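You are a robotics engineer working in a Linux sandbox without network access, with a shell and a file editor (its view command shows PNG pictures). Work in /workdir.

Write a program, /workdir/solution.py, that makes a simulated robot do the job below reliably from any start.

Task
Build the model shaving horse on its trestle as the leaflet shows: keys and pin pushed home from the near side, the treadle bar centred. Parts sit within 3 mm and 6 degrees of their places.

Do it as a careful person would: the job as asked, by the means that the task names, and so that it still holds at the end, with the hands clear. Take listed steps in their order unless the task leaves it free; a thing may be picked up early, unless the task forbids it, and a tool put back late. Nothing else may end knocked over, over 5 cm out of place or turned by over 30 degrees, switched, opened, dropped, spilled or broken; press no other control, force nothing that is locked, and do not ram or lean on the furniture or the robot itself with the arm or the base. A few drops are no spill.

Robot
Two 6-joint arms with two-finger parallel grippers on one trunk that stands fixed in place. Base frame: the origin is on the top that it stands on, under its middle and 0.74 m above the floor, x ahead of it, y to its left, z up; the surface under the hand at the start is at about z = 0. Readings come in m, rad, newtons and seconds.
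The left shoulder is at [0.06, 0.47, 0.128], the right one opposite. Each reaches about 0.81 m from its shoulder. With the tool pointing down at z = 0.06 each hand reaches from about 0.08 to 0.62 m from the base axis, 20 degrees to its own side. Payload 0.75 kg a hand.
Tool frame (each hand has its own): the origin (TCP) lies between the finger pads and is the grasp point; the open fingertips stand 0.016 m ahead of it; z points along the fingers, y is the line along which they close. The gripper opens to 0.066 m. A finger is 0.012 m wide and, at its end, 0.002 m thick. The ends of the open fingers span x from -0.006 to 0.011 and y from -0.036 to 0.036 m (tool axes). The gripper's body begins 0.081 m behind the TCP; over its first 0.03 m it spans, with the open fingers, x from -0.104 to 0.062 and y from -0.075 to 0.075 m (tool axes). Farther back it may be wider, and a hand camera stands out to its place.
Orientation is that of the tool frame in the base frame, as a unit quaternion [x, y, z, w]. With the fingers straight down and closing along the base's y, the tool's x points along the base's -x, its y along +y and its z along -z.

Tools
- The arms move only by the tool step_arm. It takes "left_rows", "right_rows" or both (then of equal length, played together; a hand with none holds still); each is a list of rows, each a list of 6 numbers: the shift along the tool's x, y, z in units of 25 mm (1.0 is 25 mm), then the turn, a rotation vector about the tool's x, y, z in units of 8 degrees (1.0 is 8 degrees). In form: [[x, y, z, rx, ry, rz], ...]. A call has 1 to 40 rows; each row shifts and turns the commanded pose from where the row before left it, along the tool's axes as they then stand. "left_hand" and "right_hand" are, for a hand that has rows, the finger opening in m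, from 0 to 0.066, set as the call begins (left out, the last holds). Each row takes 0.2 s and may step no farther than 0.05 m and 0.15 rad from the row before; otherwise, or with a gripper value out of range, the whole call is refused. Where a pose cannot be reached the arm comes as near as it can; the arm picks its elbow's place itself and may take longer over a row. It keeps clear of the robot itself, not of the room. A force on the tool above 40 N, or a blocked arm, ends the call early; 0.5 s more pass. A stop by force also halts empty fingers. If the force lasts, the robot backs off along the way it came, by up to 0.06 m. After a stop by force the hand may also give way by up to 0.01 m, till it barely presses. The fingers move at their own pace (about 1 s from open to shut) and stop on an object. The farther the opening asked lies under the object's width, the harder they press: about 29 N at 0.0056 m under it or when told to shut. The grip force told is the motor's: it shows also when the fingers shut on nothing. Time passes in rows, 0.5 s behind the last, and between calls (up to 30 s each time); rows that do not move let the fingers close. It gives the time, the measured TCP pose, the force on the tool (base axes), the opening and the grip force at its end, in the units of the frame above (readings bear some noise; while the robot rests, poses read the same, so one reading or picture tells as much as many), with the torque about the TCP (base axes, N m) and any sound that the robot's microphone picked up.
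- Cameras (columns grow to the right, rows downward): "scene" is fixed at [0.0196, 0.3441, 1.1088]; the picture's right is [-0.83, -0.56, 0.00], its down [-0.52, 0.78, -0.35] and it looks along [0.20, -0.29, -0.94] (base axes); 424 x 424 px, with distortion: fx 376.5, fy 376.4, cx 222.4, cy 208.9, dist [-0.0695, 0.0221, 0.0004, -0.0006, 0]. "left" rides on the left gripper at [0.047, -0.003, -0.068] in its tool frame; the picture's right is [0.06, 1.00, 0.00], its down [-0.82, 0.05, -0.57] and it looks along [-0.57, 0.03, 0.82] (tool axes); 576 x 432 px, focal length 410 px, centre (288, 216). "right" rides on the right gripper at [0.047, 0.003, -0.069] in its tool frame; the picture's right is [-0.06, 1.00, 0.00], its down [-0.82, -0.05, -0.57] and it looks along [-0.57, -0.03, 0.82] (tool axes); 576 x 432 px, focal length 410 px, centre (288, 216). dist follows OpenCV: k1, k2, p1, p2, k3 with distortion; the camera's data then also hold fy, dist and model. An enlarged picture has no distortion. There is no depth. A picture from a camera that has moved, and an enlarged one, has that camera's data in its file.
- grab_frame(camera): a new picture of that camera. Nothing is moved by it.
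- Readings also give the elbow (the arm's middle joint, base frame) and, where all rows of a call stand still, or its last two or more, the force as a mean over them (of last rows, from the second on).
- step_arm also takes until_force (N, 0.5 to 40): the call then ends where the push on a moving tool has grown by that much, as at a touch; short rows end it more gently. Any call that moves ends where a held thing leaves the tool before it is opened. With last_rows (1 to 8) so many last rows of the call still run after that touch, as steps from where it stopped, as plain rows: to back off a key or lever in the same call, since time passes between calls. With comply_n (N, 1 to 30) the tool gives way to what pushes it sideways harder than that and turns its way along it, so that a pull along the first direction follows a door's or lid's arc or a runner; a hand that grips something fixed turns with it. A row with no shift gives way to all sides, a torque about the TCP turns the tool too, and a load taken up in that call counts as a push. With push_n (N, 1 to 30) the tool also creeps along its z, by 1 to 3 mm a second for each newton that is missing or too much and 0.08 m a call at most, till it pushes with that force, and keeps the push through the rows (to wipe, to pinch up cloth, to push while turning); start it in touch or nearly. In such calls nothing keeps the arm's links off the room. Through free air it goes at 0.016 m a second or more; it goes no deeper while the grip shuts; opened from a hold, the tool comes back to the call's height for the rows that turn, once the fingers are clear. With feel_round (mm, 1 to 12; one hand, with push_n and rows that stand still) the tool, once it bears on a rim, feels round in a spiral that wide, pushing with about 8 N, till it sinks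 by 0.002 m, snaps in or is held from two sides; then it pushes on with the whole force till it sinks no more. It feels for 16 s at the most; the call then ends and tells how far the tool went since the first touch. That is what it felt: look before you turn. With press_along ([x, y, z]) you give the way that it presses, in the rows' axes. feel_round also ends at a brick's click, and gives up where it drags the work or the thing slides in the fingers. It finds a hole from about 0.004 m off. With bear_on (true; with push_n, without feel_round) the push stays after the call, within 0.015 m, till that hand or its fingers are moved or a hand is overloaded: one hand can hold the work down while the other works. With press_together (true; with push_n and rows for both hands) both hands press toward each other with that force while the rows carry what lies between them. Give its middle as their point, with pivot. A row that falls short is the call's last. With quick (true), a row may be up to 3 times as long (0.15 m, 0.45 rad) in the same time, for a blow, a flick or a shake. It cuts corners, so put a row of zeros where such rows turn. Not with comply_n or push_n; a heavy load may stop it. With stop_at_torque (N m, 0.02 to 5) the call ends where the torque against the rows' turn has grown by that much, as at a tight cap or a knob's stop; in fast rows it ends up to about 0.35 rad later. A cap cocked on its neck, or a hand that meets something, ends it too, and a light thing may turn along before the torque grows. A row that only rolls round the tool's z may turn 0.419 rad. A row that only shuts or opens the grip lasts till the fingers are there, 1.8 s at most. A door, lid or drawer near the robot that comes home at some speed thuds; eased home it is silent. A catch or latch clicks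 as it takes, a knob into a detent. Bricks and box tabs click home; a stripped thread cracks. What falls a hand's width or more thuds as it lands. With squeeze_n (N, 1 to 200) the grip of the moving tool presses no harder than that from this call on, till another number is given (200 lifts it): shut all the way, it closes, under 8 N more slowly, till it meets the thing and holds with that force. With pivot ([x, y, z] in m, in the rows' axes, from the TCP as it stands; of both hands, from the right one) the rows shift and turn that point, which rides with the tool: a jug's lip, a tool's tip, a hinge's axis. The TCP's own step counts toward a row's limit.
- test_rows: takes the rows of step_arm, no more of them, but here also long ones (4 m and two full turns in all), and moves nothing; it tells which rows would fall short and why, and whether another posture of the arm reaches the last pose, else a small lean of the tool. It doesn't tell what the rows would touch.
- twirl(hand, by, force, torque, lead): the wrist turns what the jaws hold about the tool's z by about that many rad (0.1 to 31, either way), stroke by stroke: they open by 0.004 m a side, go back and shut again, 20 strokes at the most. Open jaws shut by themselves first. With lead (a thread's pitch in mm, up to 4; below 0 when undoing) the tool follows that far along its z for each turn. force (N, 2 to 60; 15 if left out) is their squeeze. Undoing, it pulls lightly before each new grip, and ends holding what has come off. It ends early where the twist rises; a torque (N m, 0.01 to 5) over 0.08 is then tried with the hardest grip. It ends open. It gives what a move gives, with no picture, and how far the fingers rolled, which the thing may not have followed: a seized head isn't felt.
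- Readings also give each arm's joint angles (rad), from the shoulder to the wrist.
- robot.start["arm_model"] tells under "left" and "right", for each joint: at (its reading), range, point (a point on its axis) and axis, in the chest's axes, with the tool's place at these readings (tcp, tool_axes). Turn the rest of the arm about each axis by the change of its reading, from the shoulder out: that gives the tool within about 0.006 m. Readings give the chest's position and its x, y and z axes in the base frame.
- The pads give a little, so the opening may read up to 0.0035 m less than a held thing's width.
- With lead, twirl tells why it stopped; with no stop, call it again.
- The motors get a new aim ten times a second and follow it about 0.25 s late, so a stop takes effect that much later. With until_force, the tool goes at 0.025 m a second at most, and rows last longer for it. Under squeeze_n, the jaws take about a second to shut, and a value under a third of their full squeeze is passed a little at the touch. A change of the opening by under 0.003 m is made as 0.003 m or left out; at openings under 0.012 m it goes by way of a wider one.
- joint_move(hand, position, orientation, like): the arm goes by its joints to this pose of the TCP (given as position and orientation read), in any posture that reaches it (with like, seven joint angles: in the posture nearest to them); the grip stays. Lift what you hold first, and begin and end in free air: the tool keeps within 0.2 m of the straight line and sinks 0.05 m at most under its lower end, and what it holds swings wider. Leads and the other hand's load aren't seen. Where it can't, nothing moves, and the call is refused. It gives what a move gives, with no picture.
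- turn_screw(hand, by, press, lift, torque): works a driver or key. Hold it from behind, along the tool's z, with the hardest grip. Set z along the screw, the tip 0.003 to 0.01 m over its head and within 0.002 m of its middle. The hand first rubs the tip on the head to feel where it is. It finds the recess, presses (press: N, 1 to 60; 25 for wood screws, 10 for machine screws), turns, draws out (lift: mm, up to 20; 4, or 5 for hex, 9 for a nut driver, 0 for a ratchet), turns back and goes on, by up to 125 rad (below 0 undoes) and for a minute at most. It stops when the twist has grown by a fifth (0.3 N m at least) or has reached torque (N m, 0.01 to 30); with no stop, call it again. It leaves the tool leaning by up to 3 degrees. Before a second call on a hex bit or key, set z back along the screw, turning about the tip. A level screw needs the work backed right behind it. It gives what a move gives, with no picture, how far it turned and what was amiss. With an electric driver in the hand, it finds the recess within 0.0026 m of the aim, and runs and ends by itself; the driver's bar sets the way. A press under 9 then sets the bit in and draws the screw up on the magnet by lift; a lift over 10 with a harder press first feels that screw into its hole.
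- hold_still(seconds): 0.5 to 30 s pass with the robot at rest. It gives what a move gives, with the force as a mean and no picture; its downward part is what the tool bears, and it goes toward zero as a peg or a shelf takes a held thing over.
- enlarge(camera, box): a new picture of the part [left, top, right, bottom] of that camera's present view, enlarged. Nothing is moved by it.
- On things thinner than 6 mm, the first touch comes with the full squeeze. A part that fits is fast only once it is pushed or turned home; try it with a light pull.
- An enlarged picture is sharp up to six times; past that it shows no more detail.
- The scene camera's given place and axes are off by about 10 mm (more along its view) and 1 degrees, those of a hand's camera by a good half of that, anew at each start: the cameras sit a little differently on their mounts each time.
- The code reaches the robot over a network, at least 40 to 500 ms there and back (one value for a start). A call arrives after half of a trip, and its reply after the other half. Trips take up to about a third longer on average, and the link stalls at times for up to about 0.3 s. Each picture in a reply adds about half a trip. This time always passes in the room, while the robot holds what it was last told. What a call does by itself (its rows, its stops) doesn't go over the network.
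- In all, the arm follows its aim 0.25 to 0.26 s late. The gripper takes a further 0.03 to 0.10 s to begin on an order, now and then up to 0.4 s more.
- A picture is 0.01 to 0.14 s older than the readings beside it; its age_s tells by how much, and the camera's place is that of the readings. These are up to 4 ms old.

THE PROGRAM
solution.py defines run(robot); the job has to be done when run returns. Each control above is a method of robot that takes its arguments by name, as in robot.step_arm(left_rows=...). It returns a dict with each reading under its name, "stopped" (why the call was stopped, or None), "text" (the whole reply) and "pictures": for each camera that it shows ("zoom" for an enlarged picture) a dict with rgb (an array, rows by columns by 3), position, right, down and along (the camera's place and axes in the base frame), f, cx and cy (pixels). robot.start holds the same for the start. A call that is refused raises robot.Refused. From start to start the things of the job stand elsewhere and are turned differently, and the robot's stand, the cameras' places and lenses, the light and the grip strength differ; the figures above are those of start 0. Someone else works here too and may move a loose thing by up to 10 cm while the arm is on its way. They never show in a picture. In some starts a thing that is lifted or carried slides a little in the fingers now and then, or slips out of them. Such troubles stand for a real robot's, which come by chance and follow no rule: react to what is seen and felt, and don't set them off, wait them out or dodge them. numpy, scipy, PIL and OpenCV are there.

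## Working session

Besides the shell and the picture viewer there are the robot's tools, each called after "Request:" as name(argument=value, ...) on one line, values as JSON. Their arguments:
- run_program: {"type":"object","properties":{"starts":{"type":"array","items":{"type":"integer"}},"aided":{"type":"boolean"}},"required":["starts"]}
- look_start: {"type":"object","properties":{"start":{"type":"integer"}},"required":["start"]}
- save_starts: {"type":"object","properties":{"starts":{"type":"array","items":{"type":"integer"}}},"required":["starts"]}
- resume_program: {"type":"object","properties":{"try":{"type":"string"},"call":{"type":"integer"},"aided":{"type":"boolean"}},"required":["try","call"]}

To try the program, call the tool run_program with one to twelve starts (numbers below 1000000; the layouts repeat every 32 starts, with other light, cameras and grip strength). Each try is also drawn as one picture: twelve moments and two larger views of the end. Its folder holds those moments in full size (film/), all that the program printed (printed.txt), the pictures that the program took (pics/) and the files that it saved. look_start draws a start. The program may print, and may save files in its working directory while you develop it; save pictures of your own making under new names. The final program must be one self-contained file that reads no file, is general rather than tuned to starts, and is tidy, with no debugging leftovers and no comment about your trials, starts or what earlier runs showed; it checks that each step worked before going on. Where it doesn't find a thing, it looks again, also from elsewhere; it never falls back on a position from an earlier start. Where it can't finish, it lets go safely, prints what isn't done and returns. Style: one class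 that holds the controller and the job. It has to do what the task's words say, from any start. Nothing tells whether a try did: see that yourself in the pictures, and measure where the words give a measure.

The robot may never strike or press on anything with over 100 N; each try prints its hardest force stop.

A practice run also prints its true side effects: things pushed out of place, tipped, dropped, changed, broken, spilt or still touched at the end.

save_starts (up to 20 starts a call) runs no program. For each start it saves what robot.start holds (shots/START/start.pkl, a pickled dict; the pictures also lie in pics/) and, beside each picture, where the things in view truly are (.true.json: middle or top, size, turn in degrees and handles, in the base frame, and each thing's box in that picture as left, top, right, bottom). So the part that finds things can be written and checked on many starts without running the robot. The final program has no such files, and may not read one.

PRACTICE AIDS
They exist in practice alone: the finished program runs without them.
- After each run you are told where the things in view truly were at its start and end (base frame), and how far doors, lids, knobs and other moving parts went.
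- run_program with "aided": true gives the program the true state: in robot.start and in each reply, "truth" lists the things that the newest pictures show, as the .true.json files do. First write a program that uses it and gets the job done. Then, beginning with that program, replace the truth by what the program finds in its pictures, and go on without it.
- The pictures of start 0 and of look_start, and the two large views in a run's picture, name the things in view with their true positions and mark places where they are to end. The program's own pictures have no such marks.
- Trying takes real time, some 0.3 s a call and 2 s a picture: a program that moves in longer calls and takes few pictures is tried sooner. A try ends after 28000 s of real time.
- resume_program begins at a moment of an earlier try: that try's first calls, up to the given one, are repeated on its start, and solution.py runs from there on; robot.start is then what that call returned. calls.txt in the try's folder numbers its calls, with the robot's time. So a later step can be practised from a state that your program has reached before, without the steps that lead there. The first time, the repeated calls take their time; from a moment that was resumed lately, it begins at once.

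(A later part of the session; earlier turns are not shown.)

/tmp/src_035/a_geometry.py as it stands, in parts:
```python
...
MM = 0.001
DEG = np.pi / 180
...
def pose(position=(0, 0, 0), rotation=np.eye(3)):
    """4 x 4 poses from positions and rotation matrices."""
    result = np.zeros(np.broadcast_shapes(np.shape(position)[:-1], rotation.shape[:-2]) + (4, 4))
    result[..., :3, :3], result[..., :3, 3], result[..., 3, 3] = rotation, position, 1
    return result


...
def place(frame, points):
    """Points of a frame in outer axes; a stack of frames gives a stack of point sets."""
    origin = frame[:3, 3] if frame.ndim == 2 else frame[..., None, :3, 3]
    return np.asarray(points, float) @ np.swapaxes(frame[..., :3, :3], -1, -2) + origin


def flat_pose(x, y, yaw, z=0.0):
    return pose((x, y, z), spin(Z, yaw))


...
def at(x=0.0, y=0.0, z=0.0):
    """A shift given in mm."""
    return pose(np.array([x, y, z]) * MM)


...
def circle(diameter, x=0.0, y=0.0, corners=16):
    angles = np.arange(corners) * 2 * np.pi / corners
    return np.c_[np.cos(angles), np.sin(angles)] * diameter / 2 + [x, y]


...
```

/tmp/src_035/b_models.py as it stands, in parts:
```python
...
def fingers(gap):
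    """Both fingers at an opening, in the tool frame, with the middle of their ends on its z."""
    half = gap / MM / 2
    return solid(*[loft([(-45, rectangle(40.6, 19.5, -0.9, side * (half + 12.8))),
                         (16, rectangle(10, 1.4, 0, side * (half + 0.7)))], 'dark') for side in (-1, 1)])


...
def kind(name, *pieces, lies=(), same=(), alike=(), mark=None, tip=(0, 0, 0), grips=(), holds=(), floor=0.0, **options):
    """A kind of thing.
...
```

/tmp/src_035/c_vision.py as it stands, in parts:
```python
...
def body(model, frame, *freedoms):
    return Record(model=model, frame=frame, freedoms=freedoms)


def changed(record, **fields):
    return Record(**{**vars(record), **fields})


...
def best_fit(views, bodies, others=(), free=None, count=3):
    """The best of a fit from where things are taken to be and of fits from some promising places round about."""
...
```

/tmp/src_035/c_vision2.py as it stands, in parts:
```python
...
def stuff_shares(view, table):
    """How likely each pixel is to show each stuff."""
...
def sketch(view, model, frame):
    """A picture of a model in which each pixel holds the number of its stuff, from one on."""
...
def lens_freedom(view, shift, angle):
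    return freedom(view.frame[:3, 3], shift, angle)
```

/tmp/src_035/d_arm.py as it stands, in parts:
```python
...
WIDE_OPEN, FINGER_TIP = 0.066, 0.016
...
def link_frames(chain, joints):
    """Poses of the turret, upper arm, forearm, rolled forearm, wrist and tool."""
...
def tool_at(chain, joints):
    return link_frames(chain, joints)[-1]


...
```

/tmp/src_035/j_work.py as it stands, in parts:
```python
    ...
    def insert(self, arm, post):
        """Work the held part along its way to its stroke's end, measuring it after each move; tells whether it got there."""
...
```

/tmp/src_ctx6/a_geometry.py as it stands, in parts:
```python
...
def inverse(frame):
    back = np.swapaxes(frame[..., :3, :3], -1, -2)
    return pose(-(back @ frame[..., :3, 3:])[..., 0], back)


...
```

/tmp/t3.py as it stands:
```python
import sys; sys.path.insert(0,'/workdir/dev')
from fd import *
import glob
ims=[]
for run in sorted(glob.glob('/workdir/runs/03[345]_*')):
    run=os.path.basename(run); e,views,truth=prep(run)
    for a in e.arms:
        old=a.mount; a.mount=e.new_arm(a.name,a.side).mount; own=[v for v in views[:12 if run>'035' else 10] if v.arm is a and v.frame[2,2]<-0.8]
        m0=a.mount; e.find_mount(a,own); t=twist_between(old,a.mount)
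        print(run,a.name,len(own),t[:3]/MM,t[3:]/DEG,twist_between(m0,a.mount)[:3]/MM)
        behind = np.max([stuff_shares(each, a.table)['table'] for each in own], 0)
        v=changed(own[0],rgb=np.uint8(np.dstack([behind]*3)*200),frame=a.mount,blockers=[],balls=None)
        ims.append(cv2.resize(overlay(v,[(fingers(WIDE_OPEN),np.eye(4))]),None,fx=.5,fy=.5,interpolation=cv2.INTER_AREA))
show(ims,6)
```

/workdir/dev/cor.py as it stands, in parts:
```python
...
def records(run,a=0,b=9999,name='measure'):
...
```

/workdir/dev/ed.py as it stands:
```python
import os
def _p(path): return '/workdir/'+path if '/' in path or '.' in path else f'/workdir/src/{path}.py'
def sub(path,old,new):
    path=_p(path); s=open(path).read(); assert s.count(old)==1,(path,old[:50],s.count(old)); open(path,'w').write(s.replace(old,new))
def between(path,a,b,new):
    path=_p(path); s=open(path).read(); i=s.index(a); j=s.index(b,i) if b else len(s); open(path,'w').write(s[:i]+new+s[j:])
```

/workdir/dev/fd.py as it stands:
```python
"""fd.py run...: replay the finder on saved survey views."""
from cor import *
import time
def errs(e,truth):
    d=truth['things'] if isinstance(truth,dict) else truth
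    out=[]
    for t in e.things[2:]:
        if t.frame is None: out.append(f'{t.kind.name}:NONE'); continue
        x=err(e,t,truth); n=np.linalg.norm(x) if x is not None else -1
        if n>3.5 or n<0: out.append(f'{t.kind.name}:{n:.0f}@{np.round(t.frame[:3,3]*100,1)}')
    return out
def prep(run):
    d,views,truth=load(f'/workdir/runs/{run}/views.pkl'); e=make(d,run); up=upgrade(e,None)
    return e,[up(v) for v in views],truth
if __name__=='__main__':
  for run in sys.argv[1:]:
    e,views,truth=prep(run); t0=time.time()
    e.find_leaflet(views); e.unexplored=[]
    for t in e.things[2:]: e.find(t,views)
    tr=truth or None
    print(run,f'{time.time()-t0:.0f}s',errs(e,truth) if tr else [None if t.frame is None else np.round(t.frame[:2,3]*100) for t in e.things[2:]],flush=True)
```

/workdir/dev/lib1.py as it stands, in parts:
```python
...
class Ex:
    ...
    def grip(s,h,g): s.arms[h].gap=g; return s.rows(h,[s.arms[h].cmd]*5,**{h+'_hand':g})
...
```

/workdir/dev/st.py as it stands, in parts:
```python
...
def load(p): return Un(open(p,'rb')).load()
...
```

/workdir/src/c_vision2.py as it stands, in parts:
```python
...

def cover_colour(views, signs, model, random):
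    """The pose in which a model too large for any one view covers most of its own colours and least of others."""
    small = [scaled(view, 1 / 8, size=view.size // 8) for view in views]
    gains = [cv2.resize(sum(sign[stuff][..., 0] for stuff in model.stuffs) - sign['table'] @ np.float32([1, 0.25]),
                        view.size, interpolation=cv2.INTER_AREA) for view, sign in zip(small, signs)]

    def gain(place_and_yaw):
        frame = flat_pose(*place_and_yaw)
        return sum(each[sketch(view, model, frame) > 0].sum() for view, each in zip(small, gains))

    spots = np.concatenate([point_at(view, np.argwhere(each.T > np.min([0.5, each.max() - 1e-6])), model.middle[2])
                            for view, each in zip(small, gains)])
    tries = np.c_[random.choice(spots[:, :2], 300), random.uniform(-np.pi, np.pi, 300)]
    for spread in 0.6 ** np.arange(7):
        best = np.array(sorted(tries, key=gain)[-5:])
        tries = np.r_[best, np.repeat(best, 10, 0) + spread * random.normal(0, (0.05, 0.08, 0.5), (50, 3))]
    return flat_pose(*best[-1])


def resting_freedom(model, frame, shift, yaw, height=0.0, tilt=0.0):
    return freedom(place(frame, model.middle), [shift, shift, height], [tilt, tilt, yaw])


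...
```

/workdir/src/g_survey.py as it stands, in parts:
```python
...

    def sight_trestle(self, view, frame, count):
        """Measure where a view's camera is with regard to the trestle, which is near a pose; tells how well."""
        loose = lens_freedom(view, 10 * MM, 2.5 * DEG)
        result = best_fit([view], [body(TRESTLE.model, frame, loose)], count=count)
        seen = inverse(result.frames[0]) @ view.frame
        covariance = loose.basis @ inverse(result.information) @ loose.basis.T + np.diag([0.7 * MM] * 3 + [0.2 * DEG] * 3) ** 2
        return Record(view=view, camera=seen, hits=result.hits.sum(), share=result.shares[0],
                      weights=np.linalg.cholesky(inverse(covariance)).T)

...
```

View /tmp/m.png

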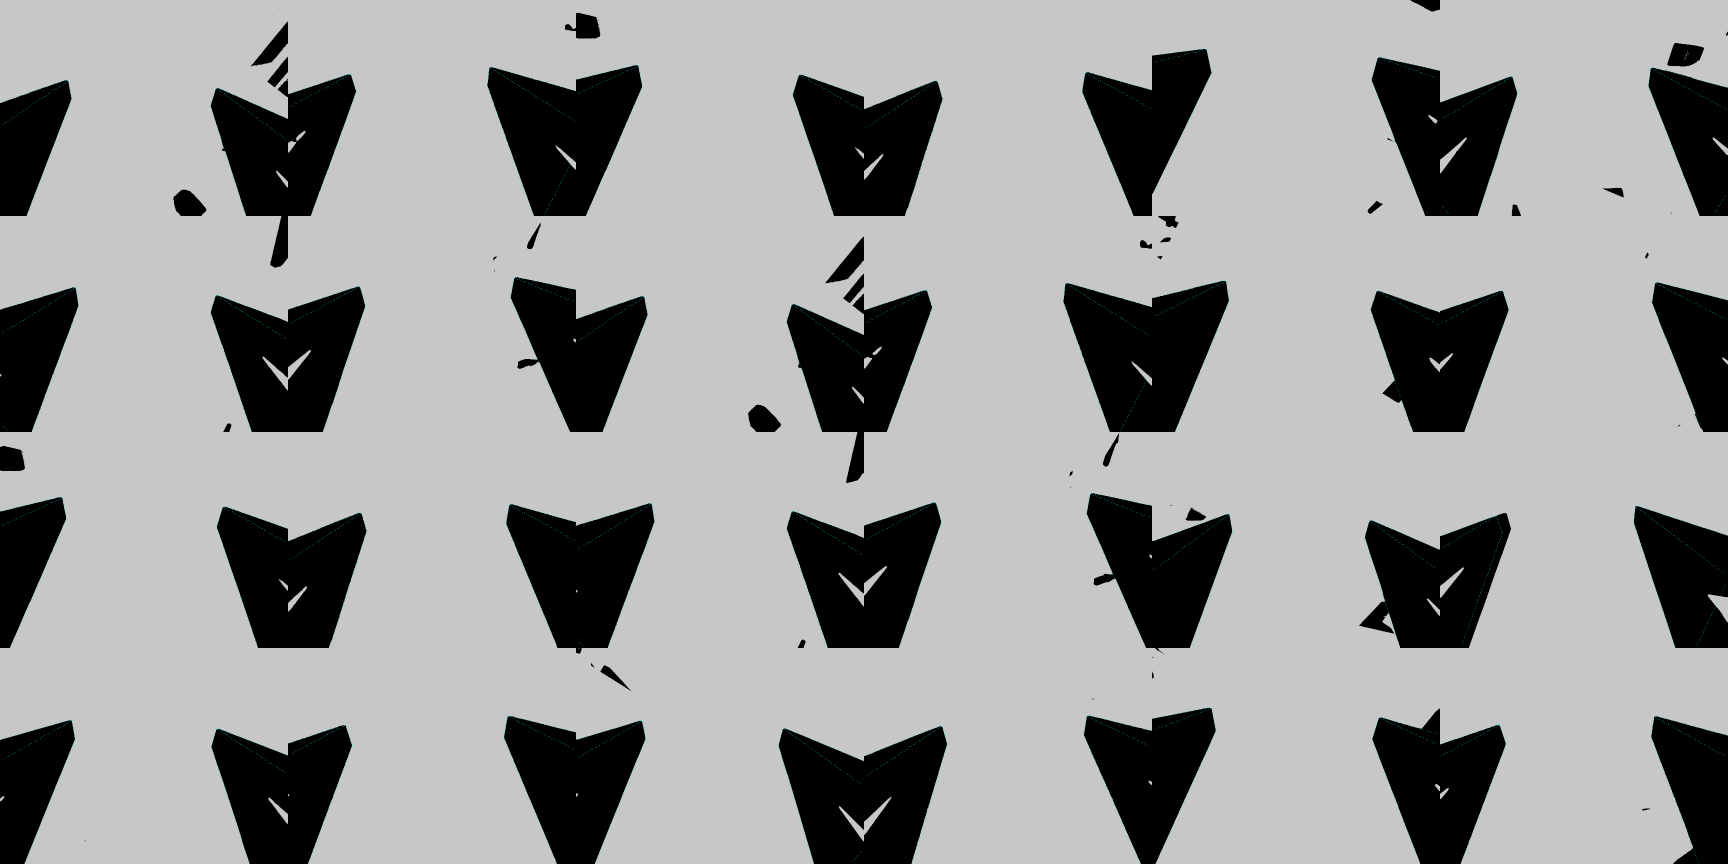

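```bash
cd /workdir; python3 - <<'E'
import sys; sys.path.insert(0,'/workdir/dev')
from ed import *
between('g_survey',"        behind = np.max(","    def sight_trestle",'''        model, gains = fingers(WIDE_OPEN), 0.5 - np.max([stuff_shares(each, arm.table)['table'] for each in views], 0)
        shift = breed(lambda shift: gains[sketch(view, model, pose(shift)) > 0].sum(),
                      self.random.normal(0, 7 * MM, (200, 3)), [3 * MM] * 3, self.random)
        hand = body(model, np.eye(4), changed(lens_freedom(view, 5 * MM, 0.6 * DEG), amounts=np.r_[shift / (5 * MM), 0, 0, 0]))
        arm.mount = inverse(best_fit([view], [hand]).frames[0]) @ arm.mount

''')
between('c_vision2',"    for spread in 0.6 ** np.arange(7):","def resting_freedom",'''    return flat_pose(*breed(gain, tries, (0.05, 0.08, 0.5), random))


''')
sub('c_vision2',"def cover_colour(",'''def breed(gain, tries, spreads, random):
    """The values of most gain, bred from some tries with ever less scatter."""
    for scatter in 0.6 ** np.arange(7):
        best = np.array(sorted(tries, key=gain)[-5:])
        tries = np.r_[best, np.repeat(best, 10, 0) + scatter * random.normal(0, spreads, (50, len(spreads)))]
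    return best[-1]


def cover_colour(''')
E
cd dev; time timeout 550 python3 /tmp/t3.py
```

```text
033_start101 left 5 [-0.2   0.36 -0.37] [0.15 0.23 0.14] [4.53 0.54 3.92]
033_start101 right 5 [-0.05  0.8  -0.41] [0.33 0.09 0.24] [ 4.17  4.18 -5.93]
033_start96 left 5 [-0.33 -0.04 -0.31] [-0.02  0.33 -0.01] [-2.34  0.01  7.37]
033_start96 right 5 [ 0.   -0.1  -0.16] [-0.04  0.03 -0.04] [2.81 0.25 1.42]
033_start97 left 5 [-0.15 -0.01 -0.17] [ 0.    0.16 -0.01] [-9.75  0.89  8.23]
033_start97 right 5 [ 0.14  0.17 -0.11] [ 0.09 -0.08  0.05] [ 3.7   2.84 -5.91]
033_start98 left 5 [ 0.    0.32 -0.24] [0.15 0.04 0.11] [ 3.6  -3.09 -2.7 ]
033_start98 right 5 [-0.08 -0.19 -0.24] [-0.09  0.1  -0.07] [-0.69 -1.22  2.21]
034_start101 left 5 [ 0.    0.01 -0.01] [0. 0. 0.] [4.53 0.55 3.93]
034_start101 right 5 [0.02 0.06 0.  ] [ 0.03 -0.01  0.02] [ 4.17  4.09 -5.9 ]
034_start104 left 5 [-0.01  0.01 -0.02] [0.   0.01 0.  ] [-2.12 -1.91  2.  ]
034_start104 right 5 [-0.   -0.01 -0.01] [-0.  0. -0.] [1.13 1.37 2.44]
034_start96 left 5 [-0.02  0.01 -0.03] [-0.    0.03  0.01] [-2.34  0.    7.37]
034_start96 right 5 [-0.  0. -0.] [-0.  0.  0.] [2.81 0.26 1.42]
034_start98 left 5 [-0.   -0.   -0.01] [0.   0.01 0.  ] [ 3.61 -3.09 -2.71]
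034_start98 right 5 [-0. -0. -0.] [-0.  0. -0.] [-0.7  -1.22  2.22]
035_start102 left 6 [-0.  0. -0.] [0. 0. 0.] [ 8.44 -2.64 -0.38]
035_start102 right 6 [  4.38  -2.87 -11.89] [ 0.69  0.26 -1.38] [  9.05   8.03 -13.47]
035_start103 left 6 [ 0.  0. -0.] [0. 0. 0.] [ 4.25 -0.84  0.33]
035_start103 right 6 [ 0. -0. -0.] [-0.  0. -0.] [-4.03  2.77  7.28]
035_start106 left 6 [-0.  0. -0.] [0. 0. 0.] [ 4.35  3.12 -2.02]
035_start106 right 6 [ 0. -0.  0.] [-0. -0. -0.] [ 2.71 -4.08 -1.45]
035_start133 left 6 [-0.01  0.   -0.01] [0. 0. 0.] [-6.61  0.87  9.09]
035_start133 right 6 [-0.  0.  0.] [0. 0. 0.] [-0.73  1.46  3.94]
real	0m7.934s
user	0m7.661s
sys	0m0.161s
```

```bash
cd /workdir; ./ov 035_start133 3 226 228 229; W=175 ./lg 035_start106 860 987 | cut -c1-175 | head -90
```

```text
862 find lever:loose@[44.5 34.9 1.] 
862 < search (7s)
862 > inspect lever:loose@[44.5 34.9 1.]
865 locate #141 sh 0.77 col 0.95 m 121 d [-0.2 -0. 0.][-0. -0. -0.] arm [0.2 0. -0.3][0. 0.1 0.] 
865 locate #142 sh 0.77 col 0.94 m 115 d [0.2 -0.2 -0.][-0. -0.1 0.4] arm [-0.1 0.2 0.7][0.1 0.2 -0.] 
868 MOUTH 3.90 eye [0.3 0.4 0.3] face [0.4 0.3 0.2] #143
868 < inspect 
868 plan lever:loose@[44.5 34.9 1.] L cost 0.9 at [0. 0. 172.] z [-0. -0.6 -0.8] w 14 side 1 end 0 
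868 > pick L lever:loose@[44.5 34.9 1.]
871 locate #144 sh 0.70 col 0.96 m 69 d [0.7 0.3 0.][-0. 0. -0.1] arm [-0.8 -0.3 -0.1][-0. 0.1 -0.] 
873 approach L left [0.8 -0.1 0.5][-0.4 0. -0.1] 
874 glide L by [-0.2 -12.3 -15.4] left [-0.3 -1.2 1.1][0.1 -0.1 -0.1] 
875 locate #145 sh 0.70 col 0.95 m 64 d [-0.1 0.1 -0.][0.1 0. 0.1] arm [0. 0. 0.1][-0. -0. -0.] 
877 approach L left [0.2 1.5 0.2][0.4 -0.1 0.1] 
879 approach L left [-0.1 0.5 1.2][-0. 0.1 0.1] 
881 squeeze gap 13.1 
882 glide L by [0. 0. 40.] left [0.6 0.5 -1.3][0.1 0. 0.4] 
883 fit_grip sh 0.69 gap 13.1 [-0.8 0.7 -0.3][-0.1 -0.4 -0.2]#146 
883 < pick (10s)
887 look_on eyes [-12.6 -12.6 25.4] [8. -29.9 1.6] (7s)
889 > insert L
894 A #147 sh 0.72/0.61 [92. 118. 81.][346. 573. 667.] arm [0.3 0.3 -0.7][-0. -0.1 -0.1] 
894 depth 157.0 off [14.6 -1.1 0.] ang [-0.2 -4.5 -0.2] ERR [-0.6 -0.9 0.4] 
896 approach L left [0.9 0.7 2.7][0. -0.1 0.2] 
898 approach L left [0.2 1. -1.1][-0.1 -0.2 -0.2] 
900 approach L left [-0.3 0. -0.6][-0.1 -0.2 -0.1] 
905 A #148 sh 0.73/0.62 [90. 92. 127.][326. 636. 561.] arm [-0.1 0.6 -1.][-0.1 0. -0.2] 
905 depth 140.4 off [-0.7 -0.5 0.] ang [-0.2 0.2 0.] ERR [-0.9 0. -0.9] 
907 approach L left [0.1 0.1 1.3][0. -0.2 -0.3] 
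909 approach L left [-0.1 -0.3 0.8][0.2 0.2 0.] 
914 fit_grip sh 0.58 gap 13.1 [0. 0. 0.][0. 0. 0.]#149 
914 A #150 sh 0.72/0.58 [72. 112. 109.][324. 582. 630.] arm [-0.5 -0.2 1.4][-0. -0.1 -0.] 
914 depth 142.4 off [1.8 -0.6 0.] ang [0.1 -0.6 0.1] ERR [0.2 0.5 0.1] 
916 approach L left [0.8 -0.2 -1.5][-0.1 -0.1 -0.1] 
918 approach L left [0.4 -0.2 0.1][0.2 0. 0.1] 
923 fit_grip sh 0.57 gap 13.1 [0. 0. 0.][0. 0. 0.]#151 
923 A #152 sh 0.71/0.53 [44. 93. 119.][326. 639. 555.] arm [-0.3 0.4 -1.1][-0. -0.1 -0.1] 
923 depth 139.6 off [-1.2 -1. 0.] ang [-0.1 0.1 0.] ERR [-0.7 0.4 -0.7] 
925 approach L left [-0.7 0.5 -0.5][-0.1 0.2 0.] 
927 approach L left [-0.1 -0.8 0.4][-0. -0.2 0.] 
929 approach L left [0.7 0.6 0.8][-0. 0.1 -0.1] 
931 approach L left [0.5 0.5 -1.9][0. -0.2 -0.] 
936 fit_grip sh 0.59 gap 13.1 [0. 0. 0.][0. 0. 0.]#153 
936 A #154 sh 0.70/0.47 [32. 108. 90.][331. 583. 643.] arm [0.2 0.1 0.7][-0. 0. -0.] 
936 depth 144.6 off [2. -2.2 0.] ang [-0.5 -0.4 -0.1] ERR [0.6 0.9 0.3] 
938 approach L left [0. 0.6 0.2][0.1 0.1 0.3] 
940 approach L left [-1.3 0.3 -3.6][0.5 0.3 -0.1] 
942 approach L left [0.4 0.5 -1.3][0.1 0.3 -0.1] 
944 approach L left [0.3 0.5 -0.4][-0. 0. 0.1] 
949 A #155 sh 0.70/0.49 [31. 84. 111.][346. 622. 583.] arm [0.2 0.2 -0.2][-0.1 -0.1 -0.] 
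949 depth 141.5 off [-0.3 -0.6 0.] ang [-0. 0.1 -0.1] ERR [-0.7 1.7 0.2] 
950 glide L by [0. 0. -10.5] left [0.1 0.4 -2.4][0.4 0.4 0.3] 
952 fit_grip sh 0.57 gap 13.1 [-25.8 -12. -22.1][4.5 -10. 2.3]#156 
952 A False #157 sh 0.67/0.38 [91. 16.][316. 558.] arm [0. 0. 0.][0. 0. 0.] 
955 fit_grip sh 0.56 gap 13.1 [0. 0. 0.][0. 0. 0.]#158 
955 A False #159 sh 0.63/0.33 [83. 22. 41.][320. 486. 609.] arm [0. 0. 0.][0. 0. 0.] 
955 fit_grip sh 0.56 gap 13.1 [0. 0. 0.][0. 0. 0.]#160 
955 A False #161 sh 0.66/0.37 [75. 43.][324. 600.] arm [0. 0. 0.][0. 0. 0.] 
955 fit_grip sh 0.56 gap 13.1 [0. 0. 0.][0. 0. 0.]#162 
955 A False #163 sh 0.67/0.38 [88. 21.][318. 559.] arm [0. 0. 0.][0. 0. 0.] 
955 < insert False (86s)
955 depth 138.2 off [-32.9 12.4 0.] ang [5.5 9.7 0.5] ERR [-17.2 5.2 3.1] 
959 look_on eyes [-17.5 -4.7 14.2] [0. -17.8 25.4] (8s)
961 > insert L
966 fit_grip sh 0.41 gap 12.9 [-7.9 -2.2 7.][1.8 1. -0.9]#164 
966 A False #165 sh 0.21/0.21 [48. 21. 29.][86. 186. 86.] arm [0. 0. 0.][0. 0. 0.] 
966 fit_grip sh 0.41 gap 12.9 [0. 0. 0.][0. 0. 0.]#166 
966 A False #167 sh 0.24/0.33 [46. 37.][78. 144.] arm [0. 0. 0.][0. 0. 0.] 
966 fit_grip sh 0.41 gap 12.9 [0. 0. 0.][0. 0. 0.]#168 
966 A False #169 sh 0.23/0.17 [20. 25.][100. 173.] arm [0. 0. 0.][0. 0. 0.] 
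966 < insert False (7s)
966 depth 144.6 off [-2.9 1.1 0.] ang [0.4 -0.3 1.9] ERR [-76.5 20.3 -17.7] 
966 > put_down L
970 TEXT heard: thud, thud
971 fit_grip sh 0.41 gap 13.1 [-19.7 5. -1.9][-0.8 -8.9 -1.4]#170 
973 approach L left [-0.4 0.2 0.1][0. 0.1 0.3] 
974 glide L by [-0.4 0.2 -13.9] left [-0.3 -0.7 -1.1][-0. 0.1 -0.1] 
974 > release L loose
976 TEXT heard: thud
978 glide L by [2.3 31.2 24.9] left [-0.2 -1.2 0.8][-0.2 0.2 0.] 
978 < release 
978 < put_down (15s)
986 find_trestle #171 sh 0.66 [37.5 6.1] -100.5 (6s)
987 === checkpoint 987 lever
987 stopped
987 END
```

View /tmp/m.png

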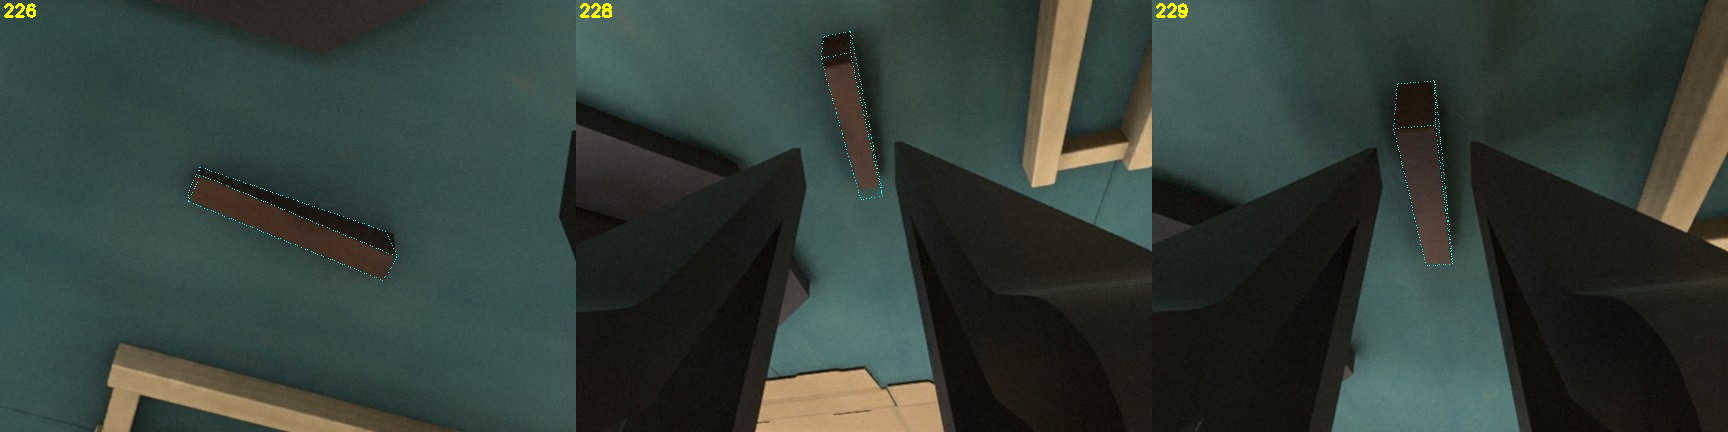

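```bash
cd /workdir; ./ov 035_start106 1 155 159 165; python3 -c "
import cv2;i=cv2.imread('/tmp/m.png');print(i.shape)"
```

```text
(1296, 1728, 3)
```

View /tmp/m.png

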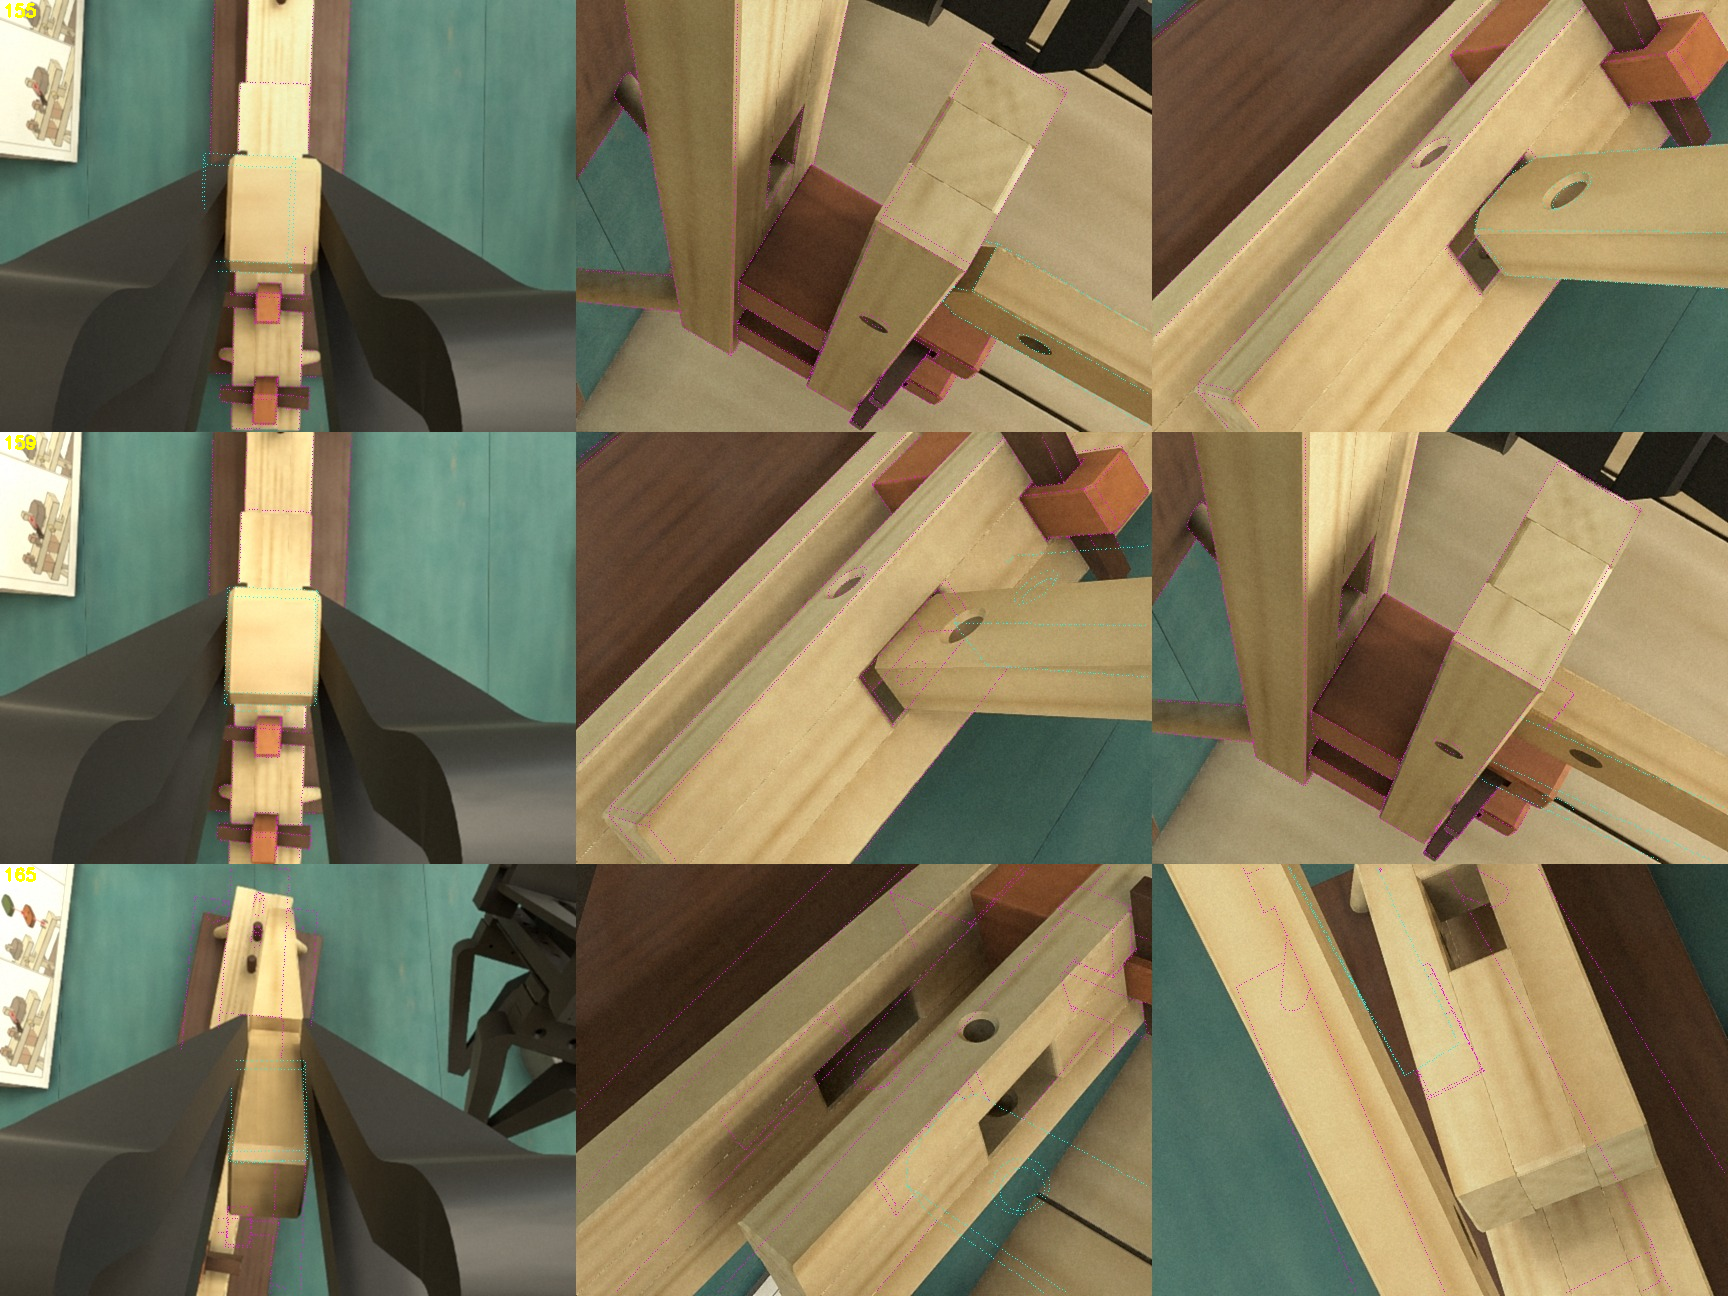

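```bash
cd /workdir/dev; cat > /tmp/t4.py <<'E'
import sys; sys.path.insert(0,'/workdir/dev')
from cor import *
for run,a,b in (('035_start106',250,300),('035_start106',889,950),('035_start103',533,600),('035_start103',1503,1590)):
  for n,e,(t,vs),truth in records(run,a,b):
    if len(vs)<3: continue
    w=vs[0].arm; k=int(w.name=='right'); tip=w.grip@at(*t.kind.tip/MM); K=e.trestle.frame[:3,:3].T
    T=[tool_at(w.chain,v.arms[k].joints)@tip for v in vs]
    print(run,n,t.kind.name,*[K@(x[:3,3]-T[0][:3,3])/MM for x in T[1:]],(vs[2].arms[k].joints-vs[0].arms[k].joints)*1000)
E
timeout 300 python3 /tmp/t4.py; sed -n 900,915p ../runs/035_start106/calls.txt | tr '\n' ';'
```

```text
035_start106 256 bridge [0. 0. 0.] [1.   0.52 0.7 ] [ 0.87  2.98 -6.7  -0.04  2.25  0.  ]
035_start106 266 bridge [0. 0. 0.] [-0.24 -0.91 -3.67] [ 1.18  2.9   7.96 -0.35 -3.73  0.  ]
035_start106 280 bridge [0. 0. 0.] [ 0.29 -0.13 -0.12] [ 0.56 -1.33  2.36  0.28 -3.29  0.  ]
035_start106 294 bridge [0. 0. 0.] [-0.4  -0.83 -2.7 ] [ 0.49  2.72  5.    0.22 -0.38  0.  ]
035_start106 894 lever [0. 0. 0.] [1.17 0.08 0.93] [ 0.71  2.09 -5.25  1.53  1.16  0.  ]
035_start106 905 lever [0. 0. 0.] [-0.01 -0.99  0.66] [ 1.03 -4.81  5.31  0.32 -2.33  0.  ]
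035_start106 914 lever [0. 0. 0.] [-0.02 -0.99  1.15] [ 0.36 -3.77  2.23  1.34  0.07  0.  ]
035_start106 923 lever [0. 0. 0.] [ 0.07 -1.07  0.74] [ 1.67 -4.1   3.74 -0.22 -1.26  0.  ]
035_start106 936 lever [0. 0. 0.] [ 0.29 -0.42  1.02] [ 1.15 -4.04  3.17  0.42 -1.8  -4.  ]
035_start106 949 lever [0. 0. 0.] [-0.07 -0.92  0.52] [ 1.3  -4.48  5.07 -0.29 -2.22  0.  ]
035_start103 538 key [0. 0. 0.] [ 0.01 -0.82 -1.76] [ 0.84  2.42  2.83  1.36 -0.37  0.  ]
035_start103 551 key [0. 0. 0.] [-0.85  2.04 -0.56] [-3.09  3.4  -2.67 -4.09 -0.01  0.  ]
035_start103 562 key [0. 0. 0.] [-0.82  2.08  0.07] [-3.5   2.44 -3.57 -3.3   0.64  0.  ]
035_start103 1509 head [0. 0. 0.] [-2.84  0.44  1.07] [ -0.15   8.64 -14.07   6.98   0.09  -7.  ]
035_start103 1520 head [0. 0. 0.] [ 0.64 -1.08  1.81] [ 1.02 -6.04  4.87  0.02 -1.1   0.  ]
035_start103 1528 head [0. 0. 0.] [ 0.55 -1.27  2.34] [ 1.46 -7.02  5.19 -0.17 -1.85  0.  ]
035_start103 1537 head [0. 0. 0.] [ 0.51 -0.84  1.87] [ 0.19 -5.05  3.46  2.01 -0.56  0.  ]
035_start103 1544 head [0. 0. 0.] [ 0.29 -0.91  1.46] [ 1.21 -4.91  4.31 -0.13 -2.27  0.  ]
035_start103 1557 head [0. 0. 0.] [ 0.44 -0.7   1.67] [ 0.62 -5.04  3.95  0.16 -1.49  0.  ]
035_start103 1571 head [0. 0. 0.] [ 0.37 -1.19  2.11] [ 1.47 -6.32  4.87 -0.14 -2.    0.  ]
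035_start103 1582 head [0. 0. 0.] [ 0.29 -0.77  1.37] [ 0.82 -4.15  3.25  0.2  -1.14  0.  ]
900 1752.8 s step_arm;901 1752.9 s grab_frame;902 1753.1 s enlarge;903 1754.0 s joint_move;904 1760.5 s step_arm;905 1760.6 s enlarge;906 1764.1 s step_arm;907 1765.9 s step_arm;908 1767.3 s step_arm;909 1769.2 s step_arm;910 1769.3 s grab_frame;911 1769.4 s enlarge;912 1770.3 s joint_move;913 1776.8 s step_arm;914 1776.9 s enlarge;915 1780.3 s step_arm;
```

```bash
cd /workdir/dev; cat > /tmp/t5.py <<'E'
import sys; sys.path.insert(0,'/workdir/dev')
from st import *
rows=[]
for f in sorted(glob.glob('/workdir/runs/03[45]_*/moves.pkl')):
    d=os.path.dirname(f); M=pickle.load(open(f,'rb')); T={int(l.split()[0]):float(l.split()[1]) for l in open(d+'/calls.txt') if l[0].isdigit()}
    names={int(l.split()[0]):l.split()[3] for l in open(d+'/calls.txt') if l[0].isdigit()}
    for side in('left','right'):
        m=[x for x in M if x['arm']==side]
        for a,b in zip(m,m[1:]):
            if a['stop'] or a['by'] not in('approach','travel'): continue
            last=b['n']-1
            if b['by']=='travel':
                continue
            if last not in T: continue
            dt=T[last]-T[a['n']]
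            if 4<dt<40 and np.abs(b['j0']-a['j']).max()<0.06:
                ch=Record(side=-1 if side=='left' else 1,base=np.eye(4),offsets=np.zeros(6),flange=np.eye(4)); F=link_frames(ch,a['j'])
                p=place(F[-1],-0.08*Z); r=np.linalg.norm(p[:2]); re=r-np.linalg.norm(F[2][:2,3])*np.sign(F[2][:2,3]@p[:2])
                rows.append((dt,r,re,a['j']-a['cmd'],b['j0']-a['j'],a['way'],a['load'],d[-9:]+side[0],a['j']))
print(len(rows))
dt,r,re,e,c,w,j=[np.array([x[k] for x in rows]) for k in (0,1,2,3,4,5,8)]
for k in range(6):
    for s in(1,-1):
        m=(w[:,k]==s)&(dt<14)
        print(k,s,m.sum(),'q-cmd',np.percentile(e[m,k]*1000,[10,50,90]),'creep',np.percentile(c[m,k]*1000,[10,50,90]),'dt',np.median(dt[m]).round(1))
m=dt<14
for k,x in((1,r),(2,re)):
    A=np.c_[e[m,k],np.ones(m.sum()),x[m]]*np.minimum(dt[m],10)[:,None]/8; co=np.linalg.lstsq(A,c[m,k],rcond=None)[0]
    print(k,co,'neutral',-co[1]/co[0],-co[2]/co[0],'res',np.std(A@co-c[m,k])*1000,np.std(c[m,k])*1000)
im=np.full((700,1400,3),255,np.uint8)
for k in (1,2):
    for i in np.flatnonzero(m):
        cv2.circle(im,(int(700*(k-1)+200+e[i,k]*8000),int(350-c[i,k]*20000)),3,(255,0,0) if w[i,k]>0 else (0,0,255),-1)
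    cv2.line(im,(700*(k-1)+200,0),(700*(k-1)+200,700),0)
cv2.line(im,(0,350),(1400,350),0); cv2.imwrite('/tmp/m.png',im)
E
timeout 300 python3 /tmp/t5.py
```

```text
302
0 1 209 q-cmd [-5.91 -2.53 -0.03] creep [0.29 1.07 1.76] dt 10.5
0 -1 79 q-cmd [-0.39  3.97  8.78] creep [-2.75 -1.39 -0.38] dt 8.3
1 1 162 q-cmd [-1.86  2.75  6.55] creep [1.42 2.41 3.6 ] dt 9.5
1 -1 126 q-cmd [39.3  48.96 58.44] creep [-7.27 -5.87 -4.46] dt 10.4
2 1 192 q-cmd [-14.18  -0.92   7.58] creep [1.58 3.52 5.68] dt 10.4
2 -1 96 q-cmd [ 8.58 14.47 20.42] creep [-6.74 -4.64 -2.55] dt 8.5
3 1 176 q-cmd [-10.61  -6.2   -0.37] creep [-0.24  0.19  2.25] dt 10.0
3 -1 112 q-cmd [-0.37  3.42 12.3 ] creep [-3.27 -0.66  0.24] dt 9.5
4 1 67 q-cmd [-7.49 -2.1   2.68] creep [-0.17  0.97  2.26] dt 6.5
4 -1 221 q-cmd [-2.05  4.92 14.83] creep [-3.37 -1.75  0.02] dt 10.5
5 1 78 q-cmd [-9.21 -3.83  0.82] creep [0. 0. 2.] dt 10.9
5 -1 210 q-cmd [-2.91  3.02  8.75] creep [-2.  0.  0.] dt 9.9
1 [-0.17 -0.    0.01] neutral -0.008950070452966185 0.056526383879090245 res 1.189345630075116 4.271969862185495
2 [-0.2   0.   -0.01] neutral 0.016970776243311152 -0.031585239870949904 res 3.3749758044878804 4.394505955017473
```

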